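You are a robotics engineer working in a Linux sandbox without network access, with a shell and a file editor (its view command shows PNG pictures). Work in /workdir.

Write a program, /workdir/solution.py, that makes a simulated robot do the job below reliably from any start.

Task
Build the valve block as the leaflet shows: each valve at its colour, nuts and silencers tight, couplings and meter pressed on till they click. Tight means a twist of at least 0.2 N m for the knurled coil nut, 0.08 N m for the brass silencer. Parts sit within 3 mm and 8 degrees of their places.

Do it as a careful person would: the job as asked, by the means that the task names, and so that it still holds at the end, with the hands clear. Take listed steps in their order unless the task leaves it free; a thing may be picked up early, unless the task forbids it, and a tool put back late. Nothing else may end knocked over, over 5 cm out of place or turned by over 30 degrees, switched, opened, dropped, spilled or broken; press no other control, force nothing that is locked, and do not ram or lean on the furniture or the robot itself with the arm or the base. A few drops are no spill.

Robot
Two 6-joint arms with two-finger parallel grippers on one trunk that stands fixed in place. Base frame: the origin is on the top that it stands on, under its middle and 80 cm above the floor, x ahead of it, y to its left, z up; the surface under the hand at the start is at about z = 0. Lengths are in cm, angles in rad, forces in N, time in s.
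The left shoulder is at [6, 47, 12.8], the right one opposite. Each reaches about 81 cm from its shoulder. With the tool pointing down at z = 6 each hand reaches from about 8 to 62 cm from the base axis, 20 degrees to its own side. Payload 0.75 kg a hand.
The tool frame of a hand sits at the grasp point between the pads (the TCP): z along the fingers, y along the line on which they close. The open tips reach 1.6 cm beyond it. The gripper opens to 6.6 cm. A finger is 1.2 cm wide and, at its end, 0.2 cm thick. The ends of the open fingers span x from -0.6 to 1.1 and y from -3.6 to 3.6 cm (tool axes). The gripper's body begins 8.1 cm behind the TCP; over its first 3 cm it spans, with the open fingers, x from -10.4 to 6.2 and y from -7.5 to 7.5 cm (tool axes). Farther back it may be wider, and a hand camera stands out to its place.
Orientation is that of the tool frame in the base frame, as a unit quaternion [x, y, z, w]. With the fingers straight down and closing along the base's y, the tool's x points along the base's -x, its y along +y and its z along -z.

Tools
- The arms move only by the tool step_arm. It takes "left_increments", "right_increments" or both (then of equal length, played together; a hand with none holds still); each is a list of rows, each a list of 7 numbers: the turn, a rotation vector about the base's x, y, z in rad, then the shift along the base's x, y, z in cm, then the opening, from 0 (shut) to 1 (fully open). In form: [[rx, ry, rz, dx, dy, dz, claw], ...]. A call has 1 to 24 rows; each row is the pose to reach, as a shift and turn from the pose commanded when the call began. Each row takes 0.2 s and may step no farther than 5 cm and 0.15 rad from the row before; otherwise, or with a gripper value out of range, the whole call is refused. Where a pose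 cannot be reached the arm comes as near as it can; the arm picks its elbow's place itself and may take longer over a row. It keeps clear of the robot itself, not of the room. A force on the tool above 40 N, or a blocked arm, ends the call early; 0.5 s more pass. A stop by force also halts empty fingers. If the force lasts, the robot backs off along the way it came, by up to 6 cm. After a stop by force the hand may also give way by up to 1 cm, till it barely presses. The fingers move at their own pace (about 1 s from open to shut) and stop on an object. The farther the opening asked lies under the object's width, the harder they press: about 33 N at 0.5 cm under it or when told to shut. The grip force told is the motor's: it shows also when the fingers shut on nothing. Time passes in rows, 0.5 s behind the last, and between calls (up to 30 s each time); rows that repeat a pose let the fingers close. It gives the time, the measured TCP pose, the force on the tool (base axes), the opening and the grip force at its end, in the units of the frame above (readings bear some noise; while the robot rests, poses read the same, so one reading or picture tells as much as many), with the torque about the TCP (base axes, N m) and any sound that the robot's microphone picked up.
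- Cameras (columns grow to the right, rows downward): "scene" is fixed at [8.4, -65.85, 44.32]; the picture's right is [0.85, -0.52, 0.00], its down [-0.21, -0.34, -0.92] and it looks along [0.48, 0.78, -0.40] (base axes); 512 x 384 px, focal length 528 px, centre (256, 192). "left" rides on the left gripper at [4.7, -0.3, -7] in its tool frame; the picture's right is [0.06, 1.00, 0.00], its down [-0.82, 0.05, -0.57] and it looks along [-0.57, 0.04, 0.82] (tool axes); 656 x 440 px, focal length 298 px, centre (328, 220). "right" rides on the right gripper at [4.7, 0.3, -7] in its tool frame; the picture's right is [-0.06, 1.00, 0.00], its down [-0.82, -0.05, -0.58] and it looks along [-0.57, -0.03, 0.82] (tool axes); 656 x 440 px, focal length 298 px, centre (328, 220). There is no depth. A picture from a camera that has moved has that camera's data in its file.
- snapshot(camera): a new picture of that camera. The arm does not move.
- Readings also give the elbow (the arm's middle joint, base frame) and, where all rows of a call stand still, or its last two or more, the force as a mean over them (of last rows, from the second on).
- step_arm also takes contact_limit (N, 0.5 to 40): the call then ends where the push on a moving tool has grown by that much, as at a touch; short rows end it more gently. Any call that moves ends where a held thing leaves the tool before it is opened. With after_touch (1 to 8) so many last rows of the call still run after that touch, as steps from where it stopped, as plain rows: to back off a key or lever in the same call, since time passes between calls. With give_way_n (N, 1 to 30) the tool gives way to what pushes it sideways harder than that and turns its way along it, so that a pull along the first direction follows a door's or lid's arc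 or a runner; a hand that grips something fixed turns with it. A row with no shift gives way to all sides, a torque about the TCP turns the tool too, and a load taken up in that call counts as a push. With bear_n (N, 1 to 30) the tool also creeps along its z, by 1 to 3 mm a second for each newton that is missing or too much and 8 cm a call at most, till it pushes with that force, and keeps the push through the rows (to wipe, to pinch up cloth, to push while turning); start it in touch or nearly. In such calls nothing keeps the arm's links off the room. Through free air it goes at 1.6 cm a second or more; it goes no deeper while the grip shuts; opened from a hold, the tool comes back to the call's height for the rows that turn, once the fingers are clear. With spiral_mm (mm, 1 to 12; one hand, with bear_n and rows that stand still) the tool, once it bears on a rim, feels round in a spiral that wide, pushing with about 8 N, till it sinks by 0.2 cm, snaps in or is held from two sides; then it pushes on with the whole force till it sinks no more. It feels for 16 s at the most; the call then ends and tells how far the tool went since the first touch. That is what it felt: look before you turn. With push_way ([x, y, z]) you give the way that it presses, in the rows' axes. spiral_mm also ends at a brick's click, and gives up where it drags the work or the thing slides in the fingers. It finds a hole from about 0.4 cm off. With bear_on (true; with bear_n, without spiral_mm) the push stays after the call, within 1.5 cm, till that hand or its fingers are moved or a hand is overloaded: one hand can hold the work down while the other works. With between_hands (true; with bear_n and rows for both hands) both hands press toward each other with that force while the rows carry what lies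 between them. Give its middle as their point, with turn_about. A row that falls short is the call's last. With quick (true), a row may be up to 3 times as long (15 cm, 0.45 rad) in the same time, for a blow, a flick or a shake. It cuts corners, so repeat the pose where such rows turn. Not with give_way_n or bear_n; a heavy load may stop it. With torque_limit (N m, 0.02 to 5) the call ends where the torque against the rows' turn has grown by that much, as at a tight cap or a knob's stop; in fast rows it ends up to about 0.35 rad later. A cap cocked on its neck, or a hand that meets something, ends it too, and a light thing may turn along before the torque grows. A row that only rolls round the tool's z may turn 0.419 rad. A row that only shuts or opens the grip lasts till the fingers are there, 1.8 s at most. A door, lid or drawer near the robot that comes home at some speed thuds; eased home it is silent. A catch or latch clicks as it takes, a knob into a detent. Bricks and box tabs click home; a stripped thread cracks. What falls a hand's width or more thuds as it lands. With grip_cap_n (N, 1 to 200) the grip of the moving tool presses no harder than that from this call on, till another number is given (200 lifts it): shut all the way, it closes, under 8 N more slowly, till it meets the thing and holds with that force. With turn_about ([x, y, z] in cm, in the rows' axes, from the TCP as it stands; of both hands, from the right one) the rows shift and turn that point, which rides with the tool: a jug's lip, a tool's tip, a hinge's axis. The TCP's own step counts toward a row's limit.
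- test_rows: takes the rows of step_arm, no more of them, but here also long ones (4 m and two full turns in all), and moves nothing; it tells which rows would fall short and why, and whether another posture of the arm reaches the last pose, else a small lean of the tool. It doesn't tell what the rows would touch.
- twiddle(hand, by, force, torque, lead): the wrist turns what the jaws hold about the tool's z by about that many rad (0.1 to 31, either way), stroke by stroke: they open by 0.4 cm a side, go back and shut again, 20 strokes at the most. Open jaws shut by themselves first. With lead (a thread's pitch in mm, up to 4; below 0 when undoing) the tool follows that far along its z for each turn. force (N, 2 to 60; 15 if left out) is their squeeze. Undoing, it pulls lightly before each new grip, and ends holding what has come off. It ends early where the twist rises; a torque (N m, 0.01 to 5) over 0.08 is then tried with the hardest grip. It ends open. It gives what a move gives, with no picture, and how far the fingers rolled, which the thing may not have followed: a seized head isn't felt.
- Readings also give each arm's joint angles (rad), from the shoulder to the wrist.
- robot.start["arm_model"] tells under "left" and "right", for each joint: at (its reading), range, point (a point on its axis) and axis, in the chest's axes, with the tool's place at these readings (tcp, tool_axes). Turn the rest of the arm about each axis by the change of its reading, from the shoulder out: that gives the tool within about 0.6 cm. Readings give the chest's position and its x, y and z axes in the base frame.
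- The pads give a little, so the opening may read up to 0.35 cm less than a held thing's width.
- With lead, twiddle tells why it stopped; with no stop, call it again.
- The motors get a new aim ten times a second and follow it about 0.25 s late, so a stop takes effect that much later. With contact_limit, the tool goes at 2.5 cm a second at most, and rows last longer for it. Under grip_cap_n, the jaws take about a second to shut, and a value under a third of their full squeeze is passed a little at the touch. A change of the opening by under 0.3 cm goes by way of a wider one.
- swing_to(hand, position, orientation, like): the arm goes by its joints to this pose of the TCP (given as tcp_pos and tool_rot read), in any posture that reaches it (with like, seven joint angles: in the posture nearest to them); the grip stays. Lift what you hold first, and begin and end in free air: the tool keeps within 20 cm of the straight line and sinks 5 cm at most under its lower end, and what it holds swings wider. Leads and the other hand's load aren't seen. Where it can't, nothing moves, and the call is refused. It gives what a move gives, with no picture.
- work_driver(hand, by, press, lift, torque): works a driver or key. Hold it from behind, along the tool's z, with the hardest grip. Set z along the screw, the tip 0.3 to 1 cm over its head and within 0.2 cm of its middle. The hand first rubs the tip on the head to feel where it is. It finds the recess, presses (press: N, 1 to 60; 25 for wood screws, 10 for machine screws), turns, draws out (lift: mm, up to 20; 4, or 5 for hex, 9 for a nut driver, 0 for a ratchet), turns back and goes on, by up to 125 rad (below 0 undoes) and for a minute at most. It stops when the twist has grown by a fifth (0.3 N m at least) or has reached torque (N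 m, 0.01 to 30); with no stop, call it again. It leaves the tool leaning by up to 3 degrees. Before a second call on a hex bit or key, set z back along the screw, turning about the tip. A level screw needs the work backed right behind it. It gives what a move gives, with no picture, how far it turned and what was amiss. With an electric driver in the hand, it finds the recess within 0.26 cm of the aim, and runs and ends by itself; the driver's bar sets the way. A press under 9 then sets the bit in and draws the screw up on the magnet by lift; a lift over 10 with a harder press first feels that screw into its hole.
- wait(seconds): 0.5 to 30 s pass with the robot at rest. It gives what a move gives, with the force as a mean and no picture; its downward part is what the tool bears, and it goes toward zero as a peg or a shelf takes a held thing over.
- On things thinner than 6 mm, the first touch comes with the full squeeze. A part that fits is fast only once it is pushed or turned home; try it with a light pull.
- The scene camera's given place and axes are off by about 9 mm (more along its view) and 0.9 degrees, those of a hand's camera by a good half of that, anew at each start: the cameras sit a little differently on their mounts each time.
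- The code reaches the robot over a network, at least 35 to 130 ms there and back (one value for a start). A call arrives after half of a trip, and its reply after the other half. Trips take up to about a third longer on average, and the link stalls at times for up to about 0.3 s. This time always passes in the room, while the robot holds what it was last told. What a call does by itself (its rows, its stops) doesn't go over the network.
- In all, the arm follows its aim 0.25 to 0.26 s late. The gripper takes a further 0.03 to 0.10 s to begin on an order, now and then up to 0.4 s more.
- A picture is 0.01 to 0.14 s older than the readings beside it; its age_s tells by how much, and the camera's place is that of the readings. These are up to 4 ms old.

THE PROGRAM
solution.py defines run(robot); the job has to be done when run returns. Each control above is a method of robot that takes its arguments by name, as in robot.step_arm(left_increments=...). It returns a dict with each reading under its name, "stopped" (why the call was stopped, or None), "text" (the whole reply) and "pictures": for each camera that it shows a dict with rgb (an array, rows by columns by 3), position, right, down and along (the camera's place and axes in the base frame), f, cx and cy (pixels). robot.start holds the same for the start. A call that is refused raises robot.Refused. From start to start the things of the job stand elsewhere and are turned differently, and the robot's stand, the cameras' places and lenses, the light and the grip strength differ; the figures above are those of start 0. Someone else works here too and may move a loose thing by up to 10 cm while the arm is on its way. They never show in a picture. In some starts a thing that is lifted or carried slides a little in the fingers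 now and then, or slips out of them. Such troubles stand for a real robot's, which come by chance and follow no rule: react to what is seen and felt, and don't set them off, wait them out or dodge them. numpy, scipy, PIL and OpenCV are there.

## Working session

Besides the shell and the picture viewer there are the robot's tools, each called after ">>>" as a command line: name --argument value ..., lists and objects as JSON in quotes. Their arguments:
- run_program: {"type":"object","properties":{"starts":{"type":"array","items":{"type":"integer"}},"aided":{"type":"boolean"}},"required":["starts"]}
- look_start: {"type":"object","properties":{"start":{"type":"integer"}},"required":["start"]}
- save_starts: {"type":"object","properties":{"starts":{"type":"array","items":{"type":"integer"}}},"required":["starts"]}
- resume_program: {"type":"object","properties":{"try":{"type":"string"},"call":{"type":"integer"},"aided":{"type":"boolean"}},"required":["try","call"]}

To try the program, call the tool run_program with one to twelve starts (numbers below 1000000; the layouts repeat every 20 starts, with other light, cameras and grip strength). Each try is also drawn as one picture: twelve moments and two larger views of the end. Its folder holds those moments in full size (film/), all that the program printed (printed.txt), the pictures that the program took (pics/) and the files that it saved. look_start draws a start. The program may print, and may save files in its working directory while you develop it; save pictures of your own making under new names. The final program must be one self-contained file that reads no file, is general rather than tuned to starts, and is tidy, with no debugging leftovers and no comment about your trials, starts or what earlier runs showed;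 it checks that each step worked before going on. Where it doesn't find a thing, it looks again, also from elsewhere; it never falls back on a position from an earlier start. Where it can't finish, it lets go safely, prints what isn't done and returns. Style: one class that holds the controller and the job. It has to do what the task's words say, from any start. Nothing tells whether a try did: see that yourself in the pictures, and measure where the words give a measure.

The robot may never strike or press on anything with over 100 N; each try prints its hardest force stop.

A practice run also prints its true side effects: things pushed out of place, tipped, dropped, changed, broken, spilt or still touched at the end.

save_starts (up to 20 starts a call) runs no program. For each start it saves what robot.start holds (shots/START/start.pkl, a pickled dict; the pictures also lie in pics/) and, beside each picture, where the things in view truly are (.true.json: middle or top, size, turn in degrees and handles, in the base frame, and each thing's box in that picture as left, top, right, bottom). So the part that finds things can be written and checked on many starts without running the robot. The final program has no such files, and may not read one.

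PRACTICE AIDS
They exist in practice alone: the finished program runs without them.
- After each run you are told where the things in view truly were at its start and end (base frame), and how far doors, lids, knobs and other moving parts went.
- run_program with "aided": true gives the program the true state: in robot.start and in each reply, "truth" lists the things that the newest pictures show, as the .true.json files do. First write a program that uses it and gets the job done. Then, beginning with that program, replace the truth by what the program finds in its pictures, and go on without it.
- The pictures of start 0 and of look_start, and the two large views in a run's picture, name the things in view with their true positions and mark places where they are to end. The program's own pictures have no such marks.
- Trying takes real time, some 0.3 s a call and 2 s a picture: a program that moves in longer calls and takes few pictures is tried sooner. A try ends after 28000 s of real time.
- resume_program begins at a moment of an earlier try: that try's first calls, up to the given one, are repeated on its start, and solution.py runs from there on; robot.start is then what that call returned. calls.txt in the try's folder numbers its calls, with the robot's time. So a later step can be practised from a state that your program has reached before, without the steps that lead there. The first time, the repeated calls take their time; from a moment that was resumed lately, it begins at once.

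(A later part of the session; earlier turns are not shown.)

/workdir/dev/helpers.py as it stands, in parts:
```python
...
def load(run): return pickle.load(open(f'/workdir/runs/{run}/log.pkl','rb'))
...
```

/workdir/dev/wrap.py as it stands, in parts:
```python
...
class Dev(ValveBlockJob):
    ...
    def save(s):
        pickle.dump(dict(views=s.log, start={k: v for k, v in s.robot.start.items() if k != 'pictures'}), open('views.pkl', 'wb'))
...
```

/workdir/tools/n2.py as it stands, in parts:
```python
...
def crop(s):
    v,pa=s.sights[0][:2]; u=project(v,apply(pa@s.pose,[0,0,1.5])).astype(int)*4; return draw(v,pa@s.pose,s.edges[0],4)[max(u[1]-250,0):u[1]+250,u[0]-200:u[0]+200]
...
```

>>> resume_program --try "023_start709" --call 416 --aided true

```text
start 709: the program ran to its end; ended at 593 s after 37 calls; force stops 0; side effects: none; picture: runs/027_start709/film.png
truly, at the start (base frame, cm): valve gasket middle [42.1, 26.0, 3.3], turned -90.0 degrees; blue valve middle [29.2, 22.4, 3.6], turned 127.0 degrees; solenoid coil middle [51.8, -3.9, 2.7], turned 2.0 degrees; valve gasket middle [42.1, 19.5, 3.3], turned -90.0 degrees; yellow valve middle [36.1, 32.8, 2.7], turned -155.0 degrees; solenoid coil middle [45.2, 2.0, 3.6], turned 57.0 degrees; valve gasket middle [42.1, 13.0, 3.3], turned -90.0 degrees; red valve middle [20.7, 27.9, 3.6], turned -161.0 degrees; solenoid coil middle [50.9, -26.2, 2.7], turned -126.0 degrees; knurled coil nut middle [43.2, -17.4, 3.0], turned -58.0 degrees; outlet coupling middle [38.1, -11.5, 3.6], turned -57.0 degrees; knurled coil nut middle [43.9, -22.3, 3.0], turned 159.0 degrees; outlet coupling middle [31.2, -20.6, 3.6], turned 120.0 degrees; knurled coil nut middle [39.6, -27.9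, 3.0], turned 90.0 degrees; outlet coupling middle [35.0, -27.1, 3.6], turned -90.0 degrees; brass silencer middle [24.2, -22.2, 3.8], turned -109.0 degrees
truly, at the end (base frame, cm): blue valve middle [30.1, 6.2, 6.4], turned -91.0 degrees; yellow valve middle [30.2, 0.2, 6.4], turned -90.0 degrees; solenoid coil middle [30.1, 6.2, 9.0], turned 74.0 degrees; valve gasket middle [30.2, -5.8, 4.8], turned -89.0 degrees; red valve middle [30.1, -5.7, 6.4], turned -90.0 degrees; knurled coil nut middle [43.2, -17.2, 3.0], turned -58.0 degrees; outlet coupling middle [38.2, -11.3, 3.6], turned -57.0 degrees; knurled coil nut middle [43.9, -22.1, 3.0], turned 159.0 degrees; outlet coupling middle [31.2, -20.4, 3.6], turned 120.0 degrees; knurled coil nut middle [39.6, -27.7, 3.0], turned 90.0 degrees; outlet coupling middle [35.0, -26.9, 3.6], turned -90.0 degrees; brass silencer middle [24.2, -22.0, 3.8], turned -109.0 degrees; brass silencer middle [25.5, -28.2, 3.8], turned 92.0 degrees; egg middle [24.9, 35.8, 3.4], turned -167.0 degrees; brown mushroom middle [36.8, -47.6, 2.4], turned -86.0 degrees; mushroom punnet middle [30.0, 53.5, 2.5], turned -90.0 degrees
start [([4.7, -16.9, 1.5], 90), ([30.1, 6.2, 9.0], 0), ([30.1, -5.8, 9.0], 0)]
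scene [([4.5, -17.6, 1.5], 90), ([30.1, 6.2, 9.0], 0), ([30.1, -5.8, 9.0], 0)]
scene [([4.1, -18.7, 1.5], 90), ([30.1, 6.2, 9.0], 0), ([30.1, -5.8, 9.0], 0)]
scene [([3.7, -19.9, 1.5], 90), ([30.1, 6.2, 9.0], 0), ([30.1, -5.8, 9.0], 0)]
left [([3.3, -20.8, 1.5], 90), ([30.1, 6.2, 9.0], 0), ([30.1, -5.8, 9.0], 0)]
right [([2.5, -23.3, 1.5], 90), ([30.1, 6.2, 9.0], 0), ([30.1, -5.8, 9.0], 0)]
('right', 18, 6, 0, -25) [([-3.6, -40.6, 1.5], 90), ([30.1, 6.2, 9.0], 0), ([30.1, -5.8, 9.0], 0)]
('right', 16, 20, 0, -30) [([-3.6, -40.6, 1.5], 90), ([30.1, 6.2, 9.0], 0), ([30.1, -5.8, 9.0], 0)]
('right', 12, 30, 0, -30) [([-3.6, -40.6, 1.5], 90), ([30.1, 6.2, 9.0], 0), ([30.1, -5.8, 9.0], 0)]
('right', 20, 50, 60, 20) [([-3.6, -40.6, 1.5], 90), ([30.1, 6.2, 9.0], 0), ([30.1, -5.8, 9.0], 0)]
('right', 40, 40, 30, 35) [([-3.6, -40.6, 1.5], 90), ([30.1, 6.2, 9.0], 0), ([30.1, -5.8, 9.0], 0)]
('right', 44, 10, 0, 40) [([-3.6, -40.6, 1.5], 90), ([30.1, 6.2, 9.0], 0), ([30.1, -5.8, 9.0], 0)]
('left', 18, 6, 0, -25) [([-3.6, -40.6, 1.5], 90), ([30.1, 6.2, 9.0], 0), ([30.1, -5.8, 9.0], 0)]
('left', 16, 20, 0, -30) [([-3.6, -40.6, 1.5], 90), ([30.1, 6.2, 9.0], 0), ([30.1, -5.8, 9.0], 0)]
('left', 12, 30, 0, -30) [([-3.6, -40.6, 1.5], 90), ([30.1, 6.2, 9.0], 0), ([30.1, -5.8, 9.0], 0)]
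('left', 20, 50, 60, 20) [([-3.6, -40.6, 1.5], 90), ([30.1, 6.2, 9.0], 0), ([30.1, -5.8, 9.0], 0)]
('left', 40, 40, 30, 35) [([-3.6, -40.6, 1.5], 90), ([30.1, 6.2, 9.0], 0), ([30.1, -5.8, 9.0], 0)]
('left', 44, 10, 0, 40) [([-3.6, -40.6, 1.5], 90), ([30.1, 6.2, 9.0], 0), ([30.1, -5.8, 9.0], 0)]
scene [([30.1, 6.2, 9.0], 0)]
```

```bash
cd /workdir; cat src/*.py > solution.py; cp solution.py dev/final_v10.py; rm -rf dev/src_v10; cp -r src dev/src_v10; python tools/lint.py | grep -E "no attr|^call|never used|lines"; python -c "import ast;ast.parse(open('/workdir/solution.py').read())"; grep -n -E "truth|open\(|pickle|start [0-9]" solution.py; md5sum solution.py
```

```text
lines 1824 longest 120
ae14225b0a746ea043c29735c3fe5327  solution.py
```

>>> run_program --starts '[800,801,803,805,806,808,811,819,809,812,813,802]'

```text
start 800: the program ran to its end; ended at 1383 s after 982 calls; force stops 0; side effects: none; picture: runs/028_start800/film.png
truly, at the start (base frame, cm): valve gasket middle [47.1, 31.0, 3.3], turned -90.0 degrees; blue valve middle [33.6, 24.0, 3.6], turned -90.0 degrees; solenoid coil middle [25.2, 15.6, 3.6], turned -3.0 degrees; valve gasket middle [47.1, 24.5, 3.3], turned -90.0 degrees; yellow valve middle [46.2, 37.9, 2.7], turned 2.0 degrees; solenoid coil middle [55.5, 23.5, 2.7], turned 85.0 degrees; valve gasket middle [47.1, 18.0, 3.3], turned -90.0 degrees; red valve middle [31.2, 30.1, 3.6], turned -118.0 degrees; solenoid coil middle [56.4, 3.7, 2.7], turned 174.0 degrees; knurled coil nut middle [55.1, -3.0, 2.1], turned 32.0 degrees; outlet coupling middle [42.3, -1.2, 3.6], turned 26.0 degrees; knurled coil nut middle [52.2, -16.5, 2.1], turned -11.0 degrees; outlet coupling middle [43.3, -13.8, 3.6],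 turned -4.0 degrees; knurled coil nut middle [52.6, -21.2, 2.1], turned -89.0 degrees; outlet coupling middle [40.0, -22.1, 3.6], turned -90.0 degrees; brass silencer middle [33.5, -17.8, 3.8], turned 98.0 degrees
truly, at the end (base frame, cm): valve gasket middle [34.6, 11.3, 4.8], turned -93.0 degrees; blue valve middle [34.5, 11.4, 6.4], turned -91.0 degrees; solenoid coil middle [34.5, 11.4, 9.0], turned 13.0 degrees; valve gasket middle [34.5, 5.4, 4.8], turned -92.0 degrees; yellow valve middle [34.5, 5.4, 6.4], turned -91.0 degrees; solenoid coil middle [34.5, 5.3, 9.0], turned 97.0 degrees; valve gasket middle [34.4, -0.7, 4.8], turned -90.0 degrees; red valve middle [34.4, -0.6, 6.4], turned -91.0 degrees; solenoid coil middle [34.4, -0.6, 9.0], turned 163.0 degrees; knurled coil nut middle [34.5, 11.3, 11.0], turned 3.0 degrees; outlet coupling middle [29.9, 11.4, 6.1], turned -28.0 degrees; knurled coil nut middle [34.5, 5.3, 11.0], turned -4.0 degrees; outlet coupling middle [29.9, 5.4, 6.1], turned -5.0 degrees; knurled coil nut middle [34.4, -0.7, 11.0], turned -118.0 degrees; outlet coupling middle [29.8, -0.6, 6.2], turned -109.0 degrees; brass silencer middle [30.3, -6.4, 6.0], turned 76.0 degrees
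gasket fitted
gasket fitted
gasket fitted
blue valve fitted
red valve fitted
yellow valve fitted
coil fitted
coil fitted
coil fitted
nut fitted
nut fitted
nut fitted
coupling fitted
coupling fitted
coupling fitted
silencer fitted
silencer fitted
meter fitted
The valve block is built.

start 801: the program ran to its end; ended at 1530 s after 1132 calls; force stops 0; side effects: none; picture: runs/028_start801/film.png
truly, at the start (base frame, cm): valve gasket middle [47.1, 26.0, 3.3], turned -90.0 degrees; blue valve middle [30.2, 20.0, 3.6], turned -13.0 degrees; solenoid coil middle [46.3, 31.9, 2.7], turned 71.0 degrees; valve gasket middle [47.1, 19.5, 3.3], turned -90.0 degrees; yellow valve middle [39.2, 29.0, 3.6], turned 69.0 degrees; solenoid coil middle [44.8, -12.6, 3.6], turned -20.0 degrees; valve gasket middle [47.1, 13.0, 3.3], turned -90.0 degrees; red valve middle [30.8, 26.8, 3.6], turned -73.0 degrees; solenoid coil middle [55.5, -2.3, 2.7], turned -121.0 degrees; knurled coil nut middle [52.4, -14.4, 2.1], turned 1.0 degrees; outlet coupling middle [37.0, -16.4, 3.6], turned 144.0 degrees; knurled coil nut middle [46.5, -20.5, 3.0], turned -90.0 degrees; outlet coupling middle [40.0, -22.3, 3.6], turned -90.0 degrees; knurled coil nut middle [53.1, -25.9, 2.1], turned 65.0 degrees; outlet coupling middle [42.7, -26.8, 3.6], turned -113.0 degrees; brass silencer middle [34.7, -20.7, 3.8], turned -59.0 degrees
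truly, at the end (base frame, cm): valve gasket middle [34.0, 4.7, 4.8], turned -94.0 degrees; blue valve middle [33.9, 4.7, 6.4], turned -94.0 degrees; solenoid coil middle [33.9, 4.7, 9.0], turned 76.0 degrees; valve gasket middle [33.6, -1.3, 4.8], turned -93.0 degrees; yellow valve middle [33.6, -1.2, 6.4], turned -94.0 degrees; solenoid coil middle [33.2, -7.2, 9.0], turned -36.0 degrees; valve gasket middle [33.2, -7.3, 4.8], turned -93.0 degrees; red valve middle [33.2, -7.3, 6.4], turned -93.0 degrees; solenoid coil middle [33.5, -1.3, 9.0], turned -142.0 degrees; knurled coil nut middle [33.9, 4.7, 11.0], turned -10.0 degrees; outlet coupling middle [29.3, 5.0, 6.1], turned 168.0 degrees; knurled coil nut middle [33.2, -7.3, 11.0], turned -130.0 degrees; outlet coupling middle [28.9, -1.0, 6.1], turned -114.0 degrees; knurled coil nut middle [33.5, -1.3, 11.0], turned 21.0 degrees; outlet coupling middle [28.6, -7.0, 6.1], turned -116.0 degrees; brass silencer middle [28.8, -12.8, 6.0], turned -81.0 degrees
gasket fitted
gasket fitted
gasket fitted
blue valve fitted
red valve fitted
yellow valve fitted
coil fitted
coil: it isn't between the fingers
coil fitted
coil: it is no longer where it was seen
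coil fitted
nut fitted
nut fitted
nut fitted
coupling fitted
coupling fitted
coupling fitted
silencer fitted
silencer fitted
meter fitted
The valve block is built.

start 803: the program ran to its end; ended at 1409 s after 926 calls; force stops 0; side effects: none; picture: runs/028_start803/film.png
truly, at the start (base frame, cm): valve gasket middle [47.1, 36.0, 3.3], turned -90.0 degrees; blue valve middle [33.6, 29.0, 3.6], turned -90.0 degrees; solenoid coil middle [53.5, -3.8, 2.7], turned 1.0 degrees; valve gasket middle [47.1, 29.5, 3.3], turned -90.0 degrees; yellow valve middle [41.5, 44.5, 2.7], turned -162.0 degrees; solenoid coil middle [53.3, 7.0, 2.7], turned -33.0 degrees; valve gasket middle [47.1, 23.0, 3.3], turned -90.0 degrees; red valve middle [34.0, 37.2, 3.6], turned -44.0 degrees; solenoid coil middle [53.2, 22.1, 2.7], turned -99.0 degrees; knurled coil nut middle [44.3, -2.8, 3.0], turned 16.0 degrees; outlet coupling middle [38.4, -7.2, 3.6], turned -63.0 degrees; knurled coil nut middle [43.8, -8.1, 3.0], turned -119.0 degrees; outlet coupling middle [39.1, -12.9, 3.6], turned -5.0 degrees; knurled coil nut middle [51.2, -15.3, 2.6], turned 117.0 degrees; outlet coupling middle [36.0, -16.6, 3.6], turned 44.0 degrees; brass silencer middle [29.2, -10.6, 3.8], turned 9.0 degrees
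truly, at the end (base frame, cm): valve gasket middle [33.8, 16.7, 4.8], turned -95.0 degrees; blue valve middle [33.7, 16.7, 6.4], turned -95.0 degrees; solenoid coil middle [33.3, 10.7, 9.0], turned -23.0 degrees; valve gasket middle [32.8, 4.7, 4.8], turned -95.0 degrees; yellow valve middle [33.3, 10.7, 6.4], turned -95.0 degrees; solenoid coil middle [32.8, 4.7, 9.0], turned -4.0 degrees; valve gasket middle [33.3, 10.7, 4.8], turned -95.0 degrees; red valve middle [32.9, 4.7, 6.4], turned -94.0 degrees; solenoid coil middle [33.7, 16.6, 9.0], turned -91.0 degrees; knurled coil nut middle [33.7, 16.7, 11.0], turned -28.0 degrees; outlet coupling middle [29.2, 17.0, 6.1], turned 80.0 degrees; knurled coil nut middle [32.8, 4.7, 11.0], turned -131.0 degrees; outlet coupling middle [28.2, 5.0, 6.1], turned 141.0 degrees; knurled coil nut middle [33.3, 10.7, 11.0], turned 174.0 degrees; outlet coupling middle [28.7, 11.0, 6.1], turned 35.0 degrees; brass silencer middle [28.3, -0.8, 6.0], turned -4.0 degrees
gasket fitted
gasket fitted
gasket fitted
blue valve fitted
red valve: it isn't between the fingers
red valve fitted
yellow valve fitted
coil fitted
coil fitted
coil fitted
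nut fitted
nut fitted
nut fitted
coupling fitted
coupling fitted
coupling fitted
silencer fitted
silencer fitted
meter fitted
The valve block is built.

start 805: the program ran to its end; ended at 1332 s after 906 calls; force stops 0; side effects: none; picture: runs/028_start805/film.png
truly, at the start (base frame, cm): valve gasket middle [42.1, 36.0, 3.3], turned -90.0 degrees; blue valve middle [24.3, 29.8, 3.6], turned 169.0 degrees; solenoid coil middle [50.0, 29.0, 2.7], turned 119.0 degrees; valve gasket middle [42.1, 29.5, 3.3], turned -90.0 degrees; yellow valve middle [39.1, 44.0, 2.7], turned -84.0 degrees; solenoid coil middle [49.0, -18.1, 2.7], turned 153.0 degrees; valve gasket middle [42.1, 23.0, 3.3], turned -90.0 degrees; red valve middle [32.9, 38.3, 3.6], turned 86.0 degrees; solenoid coil middle [50.9, 8.8, 2.7], turned -156.0 degrees; knurled coil nut middle [49.3, -3.2, 2.1], turned -77.0 degrees; outlet coupling middle [35.7, 2.0, 3.6], turned -54.0 degrees; knurled coil nut middle [44.7, -8.0, 3.0], turned -46.0 degrees; outlet coupling middle [36.9, -12.1, 3.6], turned 93.0 degrees; knurled coil nut middle [41.5, -16.5, 3.0], turned -90.0 degrees; outlet coupling middle [35.0, -17.1, 3.6], turned -90.0 degrees; brass silencer middle [25.4, -7.8, 3.8], turned -71.0 degrees
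truly, at the end (base frame, cm): valve gasket middle [28.7, 16.9, 4.8], turned -93.0 degrees; blue valve middle [28.6, 16.9, 6.4], turned -93.0 degrees; solenoid coil middle [28.6, 16.9, 9.0], turned 134.0 degrees; yellow valve middle [28.4, 10.8, 6.4], turned -93.0 degrees; solenoid coil middle [28.3, 10.9, 9.0], turned 157.0 degrees; valve gasket middle [28.4, 10.8, 4.8], turned -93.0 degrees; red valve middle [28.0, 4.8, 6.4], turned -93.0 degrees; solenoid coil middle [28.0, 4.8, 9.0], turned -143.0 degrees; knurled coil nut middle [28.6, 16.8, 11.0], turned -98.0 degrees; outlet coupling middle [24.0, 17.1, 6.1], turned -70.0 degrees; knurled coil nut middle [28.0, 4.8, 11.0], turned -57.0 degrees; outlet coupling middle [23.7, 11.1, 6.1], turned 74.0 degrees; knurled coil nut middle [28.3, 10.8, 11.0], turned -88.0 degrees; pressure meter middle [27.4, 22.7, 6.4], turned -90.0 degrees; egg middle [24.8, 45.8, 3.4], turned -167.0 degrees; brown mushroom middle [40.0, -35.5, 2.4], turned -90.0 degrees
gasket fitted
gasket fitted
gasket fitted
blue valve fitted
red valve fitted
yellow valve fitted
coil fitted
coil fitted
coil fitted
nut fitted
nut fitted
nut fitted
coupling fitted
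coupling fitted
coupling fitted
silencer fitted
silencer fitted
meter fitted
The valve block is built.

start 806: the program ran to its end; ended at 1404 s after 962 calls; force stops 0; side effects: none; picture: runs/028_start806/film.png
truly, at the start (base frame, cm): valve gasket middle [47.1, 16.0, 3.3], turned -90.0 degrees; blue valve middle [32.2, 9.7, 3.6], turned -49.0 degrees; solenoid coil middle [49.0, -24.7, 3.6], turned -103.0 degrees; valve gasket middle [47.1, 9.5, 3.3], turned -90.0 degrees; yellow valve middle [43.6, 21.6, 3.2], turned -27.0 degrees; solenoid coil middle [54.7, 8.3, 2.7], turned 80.0 degrees; valve gasket middle [47.1, 3.0, 3.3], turned -90.0 degrees; red valve middle [34.2, 19.3, 3.6], turned 88.0 degrees; solenoid coil middle [25.8, -38.8, 3.6], turned -150.0 degrees; knurled coil nut middle [54.8, -22.8, 2.1], turned 136.0 degrees; outlet coupling middle [42.8, -22.5, 3.6], turned 69.0 degrees; knurled coil nut middle [51.7, -33.0, 2.3], turned -5.0 degrees; outlet coupling middle [37.5, -28.0, 3.6], turned -60.0 degrees; knurled coil nut middle [52.2, -38.7, 2.1], turned -81.0 degrees; outlet coupling middle [40.0, -37.1, 3.6], turned -90.0 degrees; brass silencer middle [32.5, -29.5, 3.8], turned -90.0 degrees
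truly, at the end (base frame, cm): valve gasket middle [34.0, -10.5, 4.8], turned -93.0 degrees; blue valve middle [34.3, -4.5, 6.4], turned -93.0 degrees; solenoid coil middle [34.2, -4.5, 9.0], turned -123.0 degrees; valve gasket middle [33.8, -16.5, 4.8], turned -93.0 degrees; yellow valve middle [34.0, -10.5, 6.4], turned -93.0 degrees; solenoid coil middle [34.0, -10.4, 9.0], turned 92.0 degrees; valve gasket middle [34.3, -4.5, 4.8], turned -93.0 degrees; red valve middle [33.8, -16.5, 6.4], turned -92.0 degrees; solenoid coil middle [33.7, -16.5, 9.0], turned -168.0 degrees; knurled coil nut middle [34.0, -10.5, 11.0], turned 89.0 degrees; outlet coupling middle [29.4, -10.3, 6.1], turned 49.0 degrees; knurled coil nut middle [33.8, -16.5, 11.0], turned -34.0 degrees; outlet coupling middle [29.2, -16.3, 6.1], turned -74.0 degrees; knurled coil nut middle [34.3, -4.5, 11.0], turned -107.0 degrees; outlet coupling middle [29.7, -4.3, 6.1], turned -108.0 degrees; brass silencer middle [29.4, -22.1, 6.0], turned -104.0 degrees
gasket fitted
gasket fitted
gasket fitted
blue valve fitted
red valve fitted
yellow valve fitted
coil fitted
coil: it is no longer where it was seen
coil fitted
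coil fitted
nut fitted
nut fitted
nut fitted
coupling fitted
coupling fitted
coupling fitted
silencer fitted
silencer fitted
meter fitted
The valve block is built.

start 808: the program ran to its end; ended at 1317 s after 925 calls; force stops 0; side effects: none; picture: runs/028_start808/film.png
truly, at the start (base frame, cm): valve gasket middle [42.1, 31.0, 3.3], turned -90.0 degrees; blue valve middle [25.8, 23.7, 3.6], turned -62.0 degrees; solenoid coil middle [34.2, 29.4, 3.6], turned 144.0 degrees; valve gasket middle [42.1, 24.5, 3.3], turned -90.0 degrees; yellow valve middle [36.3, 36.8, 3.1], turned 85.0 degrees; solenoid coil middle [22.1, -19.6, 3.6], turned -90.0 degrees; valve gasket middle [42.1, 18.0, 3.3], turned -90.0 degrees; red valve middle [27.6, 30.5, 3.6], turned -90.0 degrees; solenoid coil middle [36.0, -6.5, 3.6], turned -6.0 degrees; knurled coil nut middle [49.2, -4.0, 2.1], turned -140.0 degrees; outlet coupling middle [36.6, -2.2, 3.6], turned 35.0 degrees; knurled coil nut middle [47.5, -16.4, 2.1], turned 179.0 degrees; outlet coupling middle [38.0, -17.5, 3.6], turned -168.0 degrees; knurled coil nut middle [46.5, -22.8, 2.3], turned -116.0 degrees; outlet coupling middle [34.1, -23.0, 3.6], turned -41.0 degrees; brass silencer middle [28.6, -11.5, 3.8], turned 151.0 degrees
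truly, at the end (base frame, cm): valve gasket middle [29.3, 11.7, 4.8], turned -92.0 degrees; blue valve middle [29.3, 11.7, 6.4], turned -91.0 degrees; solenoid coil middle [29.2, 11.7, 9.0], turned 171.0 degrees; valve gasket middle [29.0, -0.4, 4.8], turned -91.0 degrees; yellow valve middle [29.1, 5.7, 6.4], turned -91.0 degrees; solenoid coil middle [28.9, -0.3, 9.0], turned -106.0 degrees; valve gasket middle [29.2, 5.7, 4.8], turned -91.0 degrees; red valve middle [29.1, -0.3, 6.4], turned -92.0 degrees; solenoid coil middle [29.1, 5.6, 9.0], turned 14.0 degrees; knurled coil nut middle [29.2, 11.7, 11.0], turned -172.0 degrees; outlet coupling middle [24.6, 11.8, 6.1], turned 0.0 degrees; knurled coil nut middle [29.1, 5.7, 11.0], turned 174.0 degrees; outlet coupling middle [24.5, 5.8, 6.1], turned 175.0 degrees; knurled coil nut middle [29.0, -0.3, 11.0], turned -160.0 degrees; outlet coupling middle [24.4, -0.2, 6.1], turned -61.0 degrees; brass silencer middle [24.8, -6.0, 6.0], turned 100.0 degrees
gasket fitted
gasket fitted
gasket fitted
blue valve fitted
red valve fitted
yellow valve fitted
coil fitted
coil fitted
coil fitted
nut fitted
nut: it slipped out of the fingers
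nut fitted
nut fitted
coupling fitted
coupling fitted
coupling fitted
silencer fitted
silencer fitted
meter fitted
The valve block is built.

start 811: the program ran to its end; ended at 1278 s after 927 calls; force stops 0; side effects: none; picture: runs/028_start811/film.png
truly, at the start (base frame, cm): valve gasket middle [37.1, 21.0, 3.3], turned -90.0 degrees; blue valve middle [23.6, 14.0, 3.6], turned -90.0 degrees; solenoid coil middle [16.2, 13.1, 3.6], turned -125.0 degrees; valve gasket middle [37.1, 14.5, 3.3], turned -90.0 degrees; yellow valve middle [25.7, 23.4, 3.6], turned 175.0 degrees; solenoid coil middle [41.9, -5.3, 3.2], turned -67.0 degrees; valve gasket middle [37.1, 8.0, 3.3], turned -90.0 degrees; red valve middle [17.2, 18.3, 3.6], turned 98.0 degrees; solenoid coil middle [43.5, -13.4, 2.7], turned -62.0 degrees; knurled coil nut middle [44.0, -22.8, 2.1], turned -48.0 degrees; outlet coupling middle [26.0, -24.7, 3.6], turned -104.0 degrees; knurled coil nut middle [36.5, -25.5, 3.0], turned -90.0 degrees; outlet coupling middle [30.0, -27.3, 3.6], turned -90.0 degrees; knurled coil nut middle [38.5, -30.3, 3.0], turned 28.0 degrees; outlet coupling middle [27.4, -33.7, 3.6], turned -22.0 degrees; brass silencer middle [22.5, -24.5, 3.8], turned -90.0 degrees
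truly, at the end (base frame, cm): valve gasket middle [23.0, -1.8, 4.8], turned -93.0 degrees; blue valve middle [23.0, -1.7, 6.4], turned -93.0 degrees; solenoid coil middle [22.9, -1.8, 9.0], turned -113.0 degrees; valve gasket middle [22.8, -7.8, 4.8], turned -93.0 degrees; yellow valve middle [22.8, -7.8, 6.4], turned -92.0 degrees; solenoid coil middle [22.7, -7.8, 9.0], turned -92.0 degrees; valve gasket middle [22.5, -13.8, 4.8], turned -92.0 degrees; red valve middle [22.5, -13.8, 6.4], turned -92.0 degrees; solenoid coil middle [22.5, -13.8, 9.0], turned -82.0 degrees; knurled coil nut middle [22.7, -7.8, 11.0], turned -95.0 degrees; outlet coupling middle [17.9, -13.6, 6.2], turned -118.0 degrees; knurled coil nut middle [22.5, -13.8, 11.0], turned -130.0 degrees; outlet coupling middle [18.1, -7.6, 6.1], turned -111.0 degrees; knurled coil nut middle [23.0, -1.8, 11.0], turned -13.0 degrees; outlet coupling middle [18.4, -1.6, 6.1], turned -39.0 degrees; brass silencer middle [18.2, -19.4, 6.0], turned -122.0 degrees
gasket fitted
gasket fitted
gasket fitted
blue valve fitted
red valve fitted
yellow valve fitted
coil fitted
coil fitted
coil fitted
nut fitted
nut fitted
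nut fitted
coupling fitted
coupling fitted
coupling fitted
silencer fitted
silencer fitted
meter fitted
The valve block is built.

start 819: the program ran to its end; ended at 1324 s after 911 calls; force stops 1, the hardest at 46 N; side effects: none; picture: runs/028_start819/film.png
truly, at the start (base frame, cm): valve gasket middle [37.1, 21.0, 3.3], turned -90.0 degrees; blue valve middle [21.4, 14.8, 3.6], turned -122.0 degrees; solenoid coil middle [41.9, -2.5, 3.1], turned 167.0 degrees; valve gasket middle [37.1, 14.5, 3.3], turned -90.0 degrees; yellow valve middle [30.3, 28.3, 2.7], turned 145.0 degrees; solenoid coil middle [31.9, -14.1, 3.6], turned -8.0 degrees; valve gasket middle [37.1, 8.0, 3.3], turned -90.0 degrees; red valve middle [16.5, 22.6, 3.6], turned -37.0 degrees; solenoid coil middle [42.5, 5.4, 2.7], turned 172.0 degrees; knurled coil nut middle [43.8, -17.4, 2.1], turned 60.0 degrees; outlet coupling middle [33.3, -19.6, 3.6], turned 156.0 degrees; knurled coil nut middle [42.8, -26.4, 2.1], turned -22.0 degrees; outlet coupling middle [30.0, -27.3, 3.6], turned -90.0 degrees; knurled coil nut middle [36.2, -33.4, 3.0], turned -18.0 degrees; outlet coupling middle [27.7, -33.4, 3.6], turned -33.0 degrees; brass silencer middle [19.8, -26.8, 3.8], turned 18.0 degrees
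truly, at the end (base frame, cm): valve gasket middle [23.6, 0.1, 4.8], turned -90.0 degrees; blue valve middle [23.6, 0.2, 6.4], turned -90.0 degrees; solenoid coil middle [23.6, -11.9, 9.0], turned 144.0 degrees; valve gasket middle [23.6, -5.8, 4.8], turned -90.0 degrees; yellow valve middle [23.6, -5.9, 6.4], turned -90.0 degrees; solenoid coil middle [23.6, 0.1, 9.0], turned -21.0 degrees; valve gasket middle [23.7, -11.9, 4.8], turned -90.0 degrees; red valve middle [23.7, -11.8, 6.4], turned -90.0 degrees; solenoid coil middle [23.6, -5.9, 9.0], turned 172.0 degrees; knurled coil nut middle [23.6, -5.8, 11.0], turned 14.0 degrees; outlet coupling middle [19.0, -5.9, 6.1], turned 138.0 degrees; knurled coil nut middle [23.7, -11.8, 11.0], turned -164.0 degrees; outlet coupling middle [19.1, -11.9, 6.1], turned -110.0 degrees; knurled coil nut middle [23.6, 0.2, 11.0], turned -50.0 degrees; outlet coupling middle [19.0, 0.1, 6.2], turned -48.0 degrees; brass silencer middle [19.6, -17.7, 6.0], turned 2.0 degrees
gasket: it isn't home
gasket: it is stuck on its peg
gasket: something is in the fingers' way
gasket fitted
gasket fitted
gasket fitted
blue valve fitted
red valve fitted
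yellow valve fitted
coil fitted
coil fitted
coil fitted
nut fitted
nut fitted
nut fitted
coupling fitted
coupling fitted
coupling fitted
silencer fitted
silencer fitted
meter fitted
The valve block is built.

start 809: the program ran to its end; ended at 1323 s after 947 calls; force stops 0; side effects: none; picture: runs/028_start809/film.png
truly, at the start (base frame, cm): valve gasket middle [42.1, 26.0, 3.3], turned -90.0 degrees; blue valve middle [29.2, 22.4, 3.6], turned 127.0 degrees; solenoid coil middle [51.8, -3.9, 2.7], turned 2.0 degrees; valve gasket middle [42.1, 19.5, 3.3], turned -90.0 degrees; yellow valve middle [36.1, 32.8, 2.7], turned -155.0 degrees; solenoid coil middle [45.2, 2.0, 3.6], turned 57.0 degrees; valve gasket middle [42.1, 13.0, 3.3], turned -90.0 degrees; red valve middle [20.7, 27.9, 3.6], turned -161.0 degrees; solenoid coil middle [50.9, -26.2, 2.7], turned -126.0 degrees; knurled coil nut middle [43.2, -17.4, 3.0], turned -58.0 degrees; outlet coupling middle [38.1, -11.5, 3.6], turned -57.0 degrees; knurled coil nut middle [43.9, -22.3, 3.0], turned 159.0 degrees; outlet coupling middle [31.2, -20.6, 3.6], turned 120.0 degrees; knurled coil nut middle [39.6, -27.9, 3.0], turned 90.0 degrees; outlet coupling middle [35.0, -27.1, 3.6], turned -90.0 degrees; brass silencer middle [24.2, -22.2, 3.8], turned -109.0 degrees
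truly, at the end (base frame, cm): valve gasket middle [29.4, 4.8, 4.8], turned -92.0 degrees; blue valve middle [29.3, 4.9, 6.4], turned -93.0 degrees; solenoid coil middle [29.0, -1.2, 9.0], turned -15.0 degrees; valve gasket middle [29.1, -1.1, 4.8], turned -92.0 degrees; yellow valve middle [29.1, -1.1, 6.4], turned -92.0 degrees; solenoid coil middle [29.3, 4.9, 9.0], turned 66.0 degrees; valve gasket middle [28.9, -7.1, 4.8], turned -93.0 degrees; red valve middle [28.8, -7.1, 6.4], turned -93.0 degrees; solenoid coil middle [28.9, -7.1, 9.0], turned -139.0 degrees; knurled coil nut middle [29.3, 4.8, 11.0], turned -100.0 degrees; outlet coupling middle [24.5, -1.0, 6.1], turned -73.0 degrees; knurled coil nut middle [29.1, -1.1, 11.0], turned 122.0 degrees; outlet coupling middle [24.2, -7.0, 6.1], turned 106.0 degrees; knurled coil nut middle [28.8, -7.1, 11.0], turned 52.0 degrees; outlet coupling middle [24.7, 5.0, 6.1], turned -112.0 degrees; brass silencer middle [24.5, -12.8, 6.0], turned -119.0 degrees
gasket: it isn't home
gasket: the fingers didn't get hold of it
gasket fitted
gasket fitted
gasket fitted
blue valve fitted
red valve fitted
yellow valve fitted
coil fitted
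coil fitted
coil fitted
nut fitted
nut fitted
nut fitted
coupling fitted
coupling fitted
coupling fitted
silencer fitted
silencer fitted
meter fitted
The valve block is built.

start 812: the program ran to its end; ended at 1262 s after 900 calls; force stops 0; side effects: none; picture: runs/028_start812/film.png
truly, at the start (base frame, cm): valve gasket middle [37.1, 21.0, 3.3], turned -90.0 degrees; blue valve middle [16.3, 15.2, 3.6], turned 60.0 degrees; solenoid coil middle [45.2, 12.7, 2.7], turned -100.0 degrees; valve gasket middle [37.1, 14.5, 3.3], turned -90.0 degrees; yellow valve middle [29.5, 28.7, 2.7], turned 68.0 degrees; solenoid coil middle [47.0, -6.4, 2.7], turned -136.0 degrees; valve gasket middle [37.1, 8.0, 3.3], turned -90.0 degrees; red valve middle [22.6, 20.5, 3.6], turned -90.0 degrees; solenoid coil middle [15.7, -22.8, 3.6], turned 10.0 degrees; knurled coil nut middle [42.0, -20.9, 2.1], turned -132.0 degrees; outlet coupling middle [32.0, -15.6, 3.6], turned -139.0 degrees; knurled coil nut middle [36.5, -25.5, 3.0], turned -90.0 degrees; outlet coupling middle [30.0, -27.3, 3.6], turned -90.0 degrees; knurled coil nut middle [41.3, -33.0, 2.5], turned -57.0 degrees; outlet coupling middle [31.3, -33.0, 3.6], turned -31.0 degrees; brass silencer middle [26.9, -23.1, 3.8], turned 99.0 degrees
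truly, at the end (base frame, cm): valve gasket middle [23.9, 0.0, 4.8], turned -91.0 degrees; blue valve middle [23.8, 0.0, 6.4], turned -91.0 degrees; solenoid coil middle [23.7, -6.0, 9.0], turned -98.0 degrees; valve gasket middle [23.7, -6.0, 4.8], turned -91.0 degrees; yellow valve middle [23.7, -6.0, 6.4], turned -91.0 degrees; solenoid coil middle [23.6, -12.0, 9.0], turned -154.0 degrees; valve gasket middle [23.6, -12.0, 4.8], turned -91.0 degrees; red valve middle [23.6, -12.0, 6.4], turned -91.0 degrees; solenoid coil middle [23.8, 0.0, 9.0], turned -6.0 degrees; knurled coil nut middle [23.7, -6.0, 11.0], turned 107.0 degrees; outlet coupling middle [19.1, -5.9, 6.1], turned -157.0 degrees; knurled coil nut middle [23.8, 0.0, 11.0], turned -126.0 degrees; outlet coupling middle [19.0, -11.9, 6.2], turned -111.0 degrees; knurled coil nut middle [23.6, -12.0, 11.0], turned -61.0 degrees; brass silencer middle [19.4, -17.7, 6.0], turned 75.0 degrees; brass silencer middle [24.6, -17.8, 6.0], turned 180.0 degrees
gasket fitted
gasket fitted
gasket fitted
blue valve fitted
red valve fitted
yellow valve fitted
coil fitted
coil fitted
coil fitted
nut fitted
nut fitted
nut fitted
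coupling fitted
coupling fitted
coupling fitted
silencer fitted
silencer fitted
meter fitted
The valve block is built.

start 813: the program ran to its end; ended at 1465 s after 972 calls; force stops 0; side effects: none; picture: runs/028_start813/film.png
truly, at the start (base frame, cm): valve gasket middle [42.0, 26.0, 3.3], turned -90.0 degrees; blue valve middle [27.4, 19.1, 3.6], turned 167.0 degrees; solenoid coil middle [49.2, 31.8, 2.7], turned -75.0 degrees; valve gasket middle [42.0, 19.5, 3.3], turned -90.0 degrees; yellow valve middle [32.8, 25.1, 3.6], turned -116.0 degrees; solenoid coil middle [39.1, 31.7, 3.1], turned 151.0 degrees; valve gasket middle [42.0, 13.0, 3.3], turned -90.0 degrees; red valve middle [20.4, 25.4, 3.6], turned 179.0 degrees; solenoid coil middle [49.6, -8.3, 2.7], turned -159.0 degrees; knurled coil nut middle [49.4, -15.1, 2.1], turned -176.0 degrees; outlet coupling middle [41.4, -13.7, 3.6], turned -163.0 degrees; knurled coil nut middle [49.1, -21.6, 2.1], turned -21.0 degrees; outlet coupling middle [34.6, -21.3, 3.6], turned 127.0 degrees; knurled coil nut middle [47.0, -26.3, 2.7], turned 94.0 degrees; outlet coupling middle [32.3, -25.3, 3.6], turned -173.0 degrees; brass silencer middle [25.7, -17.0, 3.8], turned 79.0 degrees
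truly, at the end (base frame, cm): valve gasket middle [28.7, 6.4, 4.8], turned -89.0 degrees; blue valve middle [28.7, 6.4, 6.4], turned -90.0 degrees; solenoid coil middle [28.7, 0.3, 9.0], turned -62.0 degrees; valve gasket middle [28.8, 0.4, 4.8], turned -91.0 degrees; yellow valve middle [28.8, 0.4, 6.4], turned -90.0 degrees; solenoid coil middle [28.7, 6.4, 9.0], turned 171.0 degrees; valve gasket middle [28.9, -5.6, 4.8], turned -90.0 degrees; red valve middle [28.9, -5.6, 6.4], turned -90.0 degrees; solenoid coil middle [28.8, -5.7, 9.0], turned -167.0 degrees; knurled coil nut middle [28.7, 6.4, 11.0], turned -171.0 degrees; knurled coil nut middle [28.8, 0.4, 11.0], turned -57.0 degrees; outlet coupling middle [24.2, 0.3, 6.2], turned 113.0 degrees; knurled coil nut middle [28.8, -5.6, 11.0], turned 115.0 degrees; outlet coupling middle [24.2, -5.7, 6.1], turned 173.0 degrees; brass silencer middle [24.8, -11.5, 6.0], turned 61.0 degrees; brass silencer middle [30.0, -11.4, 6.0], turned -180.0 degrees
gasket fitted
gasket fitted
gasket fitted
blue valve fitted
red valve fitted
yellow valve fitted
coil: it slipped out of the fingers
coil fitted
coil fitted
coil fitted
nut fitted
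nut fitted
nut fitted
coupling fitted
coupling fitted
coupling fitted
silencer fitted
silencer: it slipped out of the fingers
silencer fitted
meter fitted
The valve block is built.

start 802: the program ran to its end; ended at 1358 s after 945 calls; force stops 0; side effects: none; picture: runs/028_start802/film.png
truly, at the start (base frame, cm): valve gasket middle [47.0, 21.0, 3.3], turned -90.0 degrees; blue valve middle [30.8, 15.4, 3.6], turned 176.0 degrees; solenoid coil middle [25.4, 4.8, 3.6], turned 180.0 degrees; valve gasket middle [47.0, 14.5, 3.3], turned -90.0 degrees; yellow valve middle [37.0, 25.9, 3.4], turned -161.0 degrees; solenoid coil middle [28.2, -29.2, 3.6], turned 53.0 degrees; valve gasket middle [47.0, 8.0, 3.3], turned -90.0 degrees; red valve middle [25.9, 17.3, 3.6], turned 178.0 degrees; solenoid coil middle [53.1, -14.7, 2.8], turned 92.0 degrees; knurled coil nut middle [44.3, -14.7, 3.0], turned -115.0 degrees; outlet coupling middle [40.0, -22.5, 3.6], turned -90.0 degrees; knurled coil nut middle [42.7, -26.4, 3.0], turned -35.0 degrees; outlet coupling middle [36.4, -24.4, 3.6], turned -160.0 degrees; knurled coil nut middle [44.5, -31.7, 3.0], turned -176.0 degrees; outlet coupling middle [35.7, -33.2, 3.6], turned -59.0 degrees; brass silencer middle [26.8, -24.0, 3.8], turned 127.0 degrees
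truly, at the end (base frame, cm): valve gasket middle [34.2, 0.6, 4.8], turned -91.0 degrees; blue valve middle [34.3, 0.6, 6.4], turned -91.0 degrees; solenoid coil middle [34.2, 0.6, 9.0], turned -170.0 degrees; valve gasket middle [34.0, -5.4, 4.8], turned -91.0 degrees; yellow valve middle [34.0, -5.5, 6.4], turned -92.0 degrees; solenoid coil middle [33.8, -11.4, 9.0], turned 40.0 degrees; valve gasket middle [33.9, -11.4, 4.8], turned -91.0 degrees; red valve middle [33.8, -11.4, 6.4], turned -91.0 degrees; solenoid coil middle [33.9, -5.4, 9.0], turned 72.0 degrees; knurled coil nut middle [34.2, 0.6, 11.0], turned -126.0 degrees; outlet coupling middle [29.4, -5.3, 6.1], turned -111.0 degrees; knurled coil nut middle [34.0, -5.4, 11.0], turned -56.0 degrees; outlet coupling middle [29.2, -11.3, 6.1], turned -176.0 degrees; knurled coil nut middle [33.8, -11.4, 11.0], turned 148.0 degrees; outlet coupling middle [29.6, 0.7, 6.1], turned -66.0 degrees; brass silencer middle [34.7, -17.2, 6.0], turned 105.0 degrees
gasket fitted
gasket: it isn't between the fingers
gasket fitted
gasket fitted
blue valve fitted
red valve fitted
yellow valve fitted
coil fitted
coil fitted
coil fitted
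nut fitted
nut fitted
nut fitted
coupling fitted
coupling fitted
coupling fitted
silencer: the fingers slide off it
silencer fitted
silencer fitted
meter fitted
The valve block is built.
```

```bash
cd /workdir; python - <<'E'
from PIL import Image, ImageDraw
import glob, numpy as np
S=[800,801,803,805,806,808,811,819,809,812,813,802]
for name,group in (('a',S[:6]),('b',S[6:])):
    M=Image.new('RGB',(3*586,2*400))
    for i,s in enumerate(group):
        im=Image.open(f'runs/028_start{s}/film.png').convert('RGB').crop((53,600,586,1000))
        ImageDraw.Draw(im).text((4,4),str(s),fill=(255,255,0)); M.paste(im,((i%3)*586,(i//3)*400))
    M.save(f'/tmp/{name}.png')
M=Image.new('RGB',(4*440,3*330))
for i,s in enumerate(S):
    f=sorted(glob.glob(f'runs/028_start{s}/film/*.png'))[-1]
    im=Image.open(f).convert('RGB'); print(f,im.size)
E
ls runs/028_start800/pics | tail -6
```

```text
runs/028_start800/film/11_1383s.png (640, 400)
runs/028_start801/film/11_1530s.png (640, 400)
runs/028_start803/film/11_1409s.png (640, 400)
runs/028_start805/film/11_1332s.png (640, 400)
runs/028_start806/film/11_1404s.png (640, 400)
runs/028_start808/film/11_1317s.png (640, 400)
runs/028_start811/film/11_1278s.png (640, 400)
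runs/028_start819/film/11_1324s.png (640, 400)
runs/028_start809/film/11_1323s.png (640, 400)
runs/028_start812/film/11_1262s.png (640, 400)
runs/028_start813/film/11_1465s.png (640, 400)
runs/028_start802/film/11_1358s.png (640, 400)
977_right.json
977_right.png
978_right.json
978_right.png
989_right.json
989_right.png
```

View /tmp/a.png

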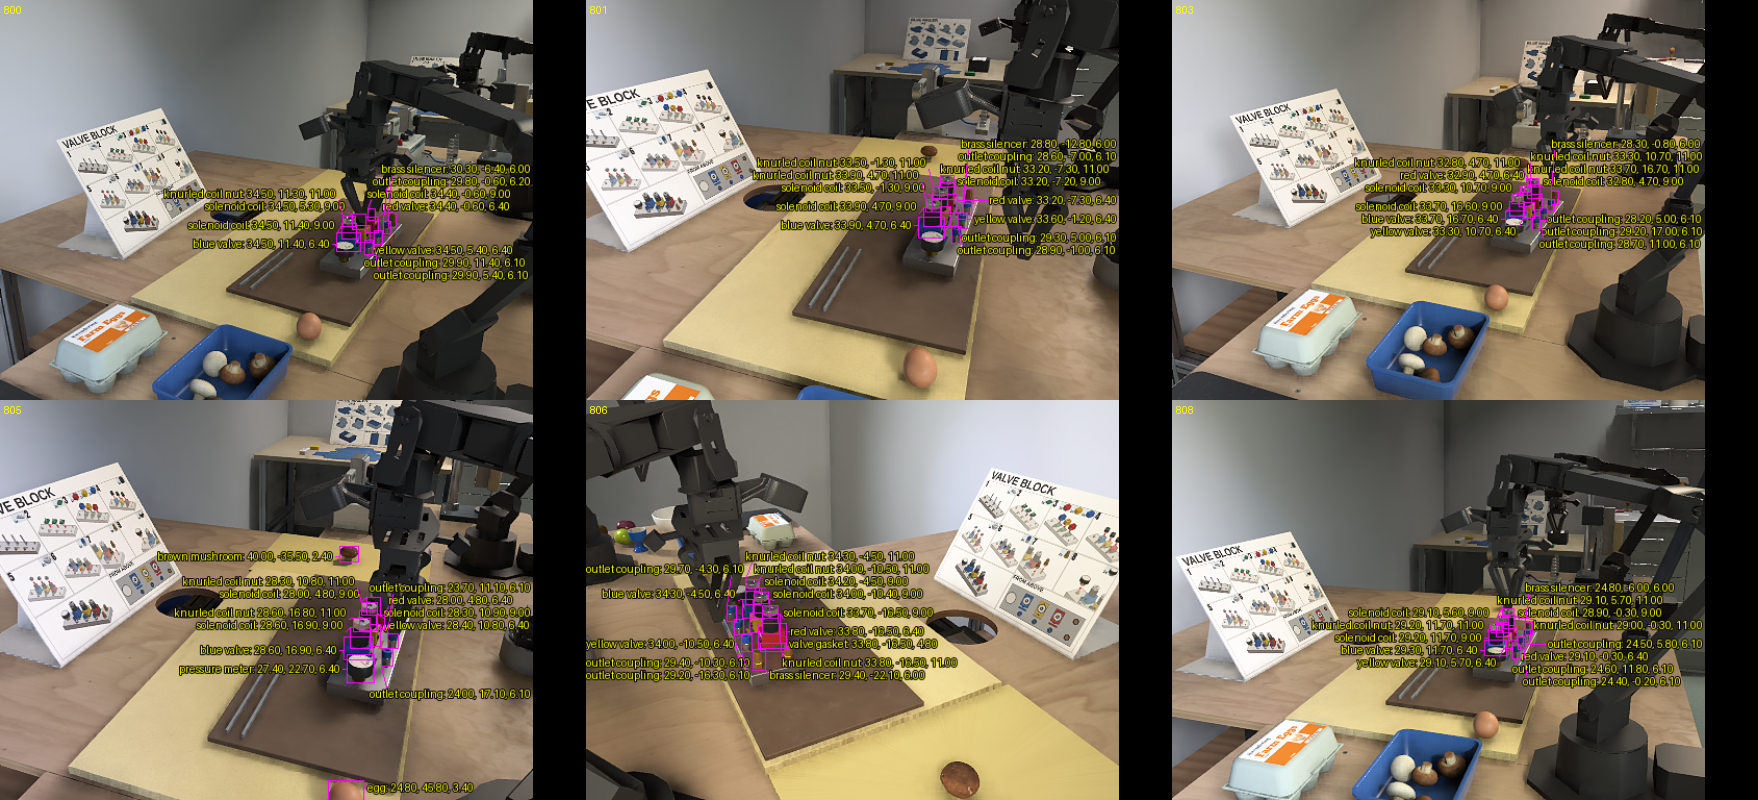

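```bash
cd /workdir; python - <<'E'
from PIL import Image, ImageDraw
import glob, json, numpy as np
S=[800,801,803,805,806,808,811,819,809,812,813,802]
M=Image.new('RGB',(4*420,3*282)); N=Image.new('RGB',(4*420,3*282))
for i,s in enumerate(S):
    fs=sorted(glob.glob(f'runs/028_start{s}/pics/*.png'),key=lambda f:int(f.split('/')[-1].split('_')[0]))
    def tile(f):
        im=np.array(Image.open(f).convert('RGB')); im=Image.fromarray((255*(im/255.)**.75).astype(np.uint8)).crop((118,0,538,282))
        ImageDraw.Draw(im).text((4,4),f"{s} {f.split('/')[-1]}",fill=(255,255,0)); return im
    M.paste(tile(fs[-1]),((i%4)*420,(i//4)*282))
    # last picture of the right hand taken over the silencers
    best=None
    for f in fs[::-1]:
        if 'right' in f:
            j=json.load(open(f[:-4]+'.json')); 
            best=best or []
            best.append((f,j['position']))
            if len(best)>40: break
    ys=[p[1] for f,p in best]; lo=min(ys)
    f=next(f for f,p in best if p[1]<lo+7 and p[2]>17)
    N.paste(tile(f),((i%4)*420,(i//4)*282))
M.save('/tmp/a.png'); N.save('/tmp/b.png')
E
```

```text
(no output)
```

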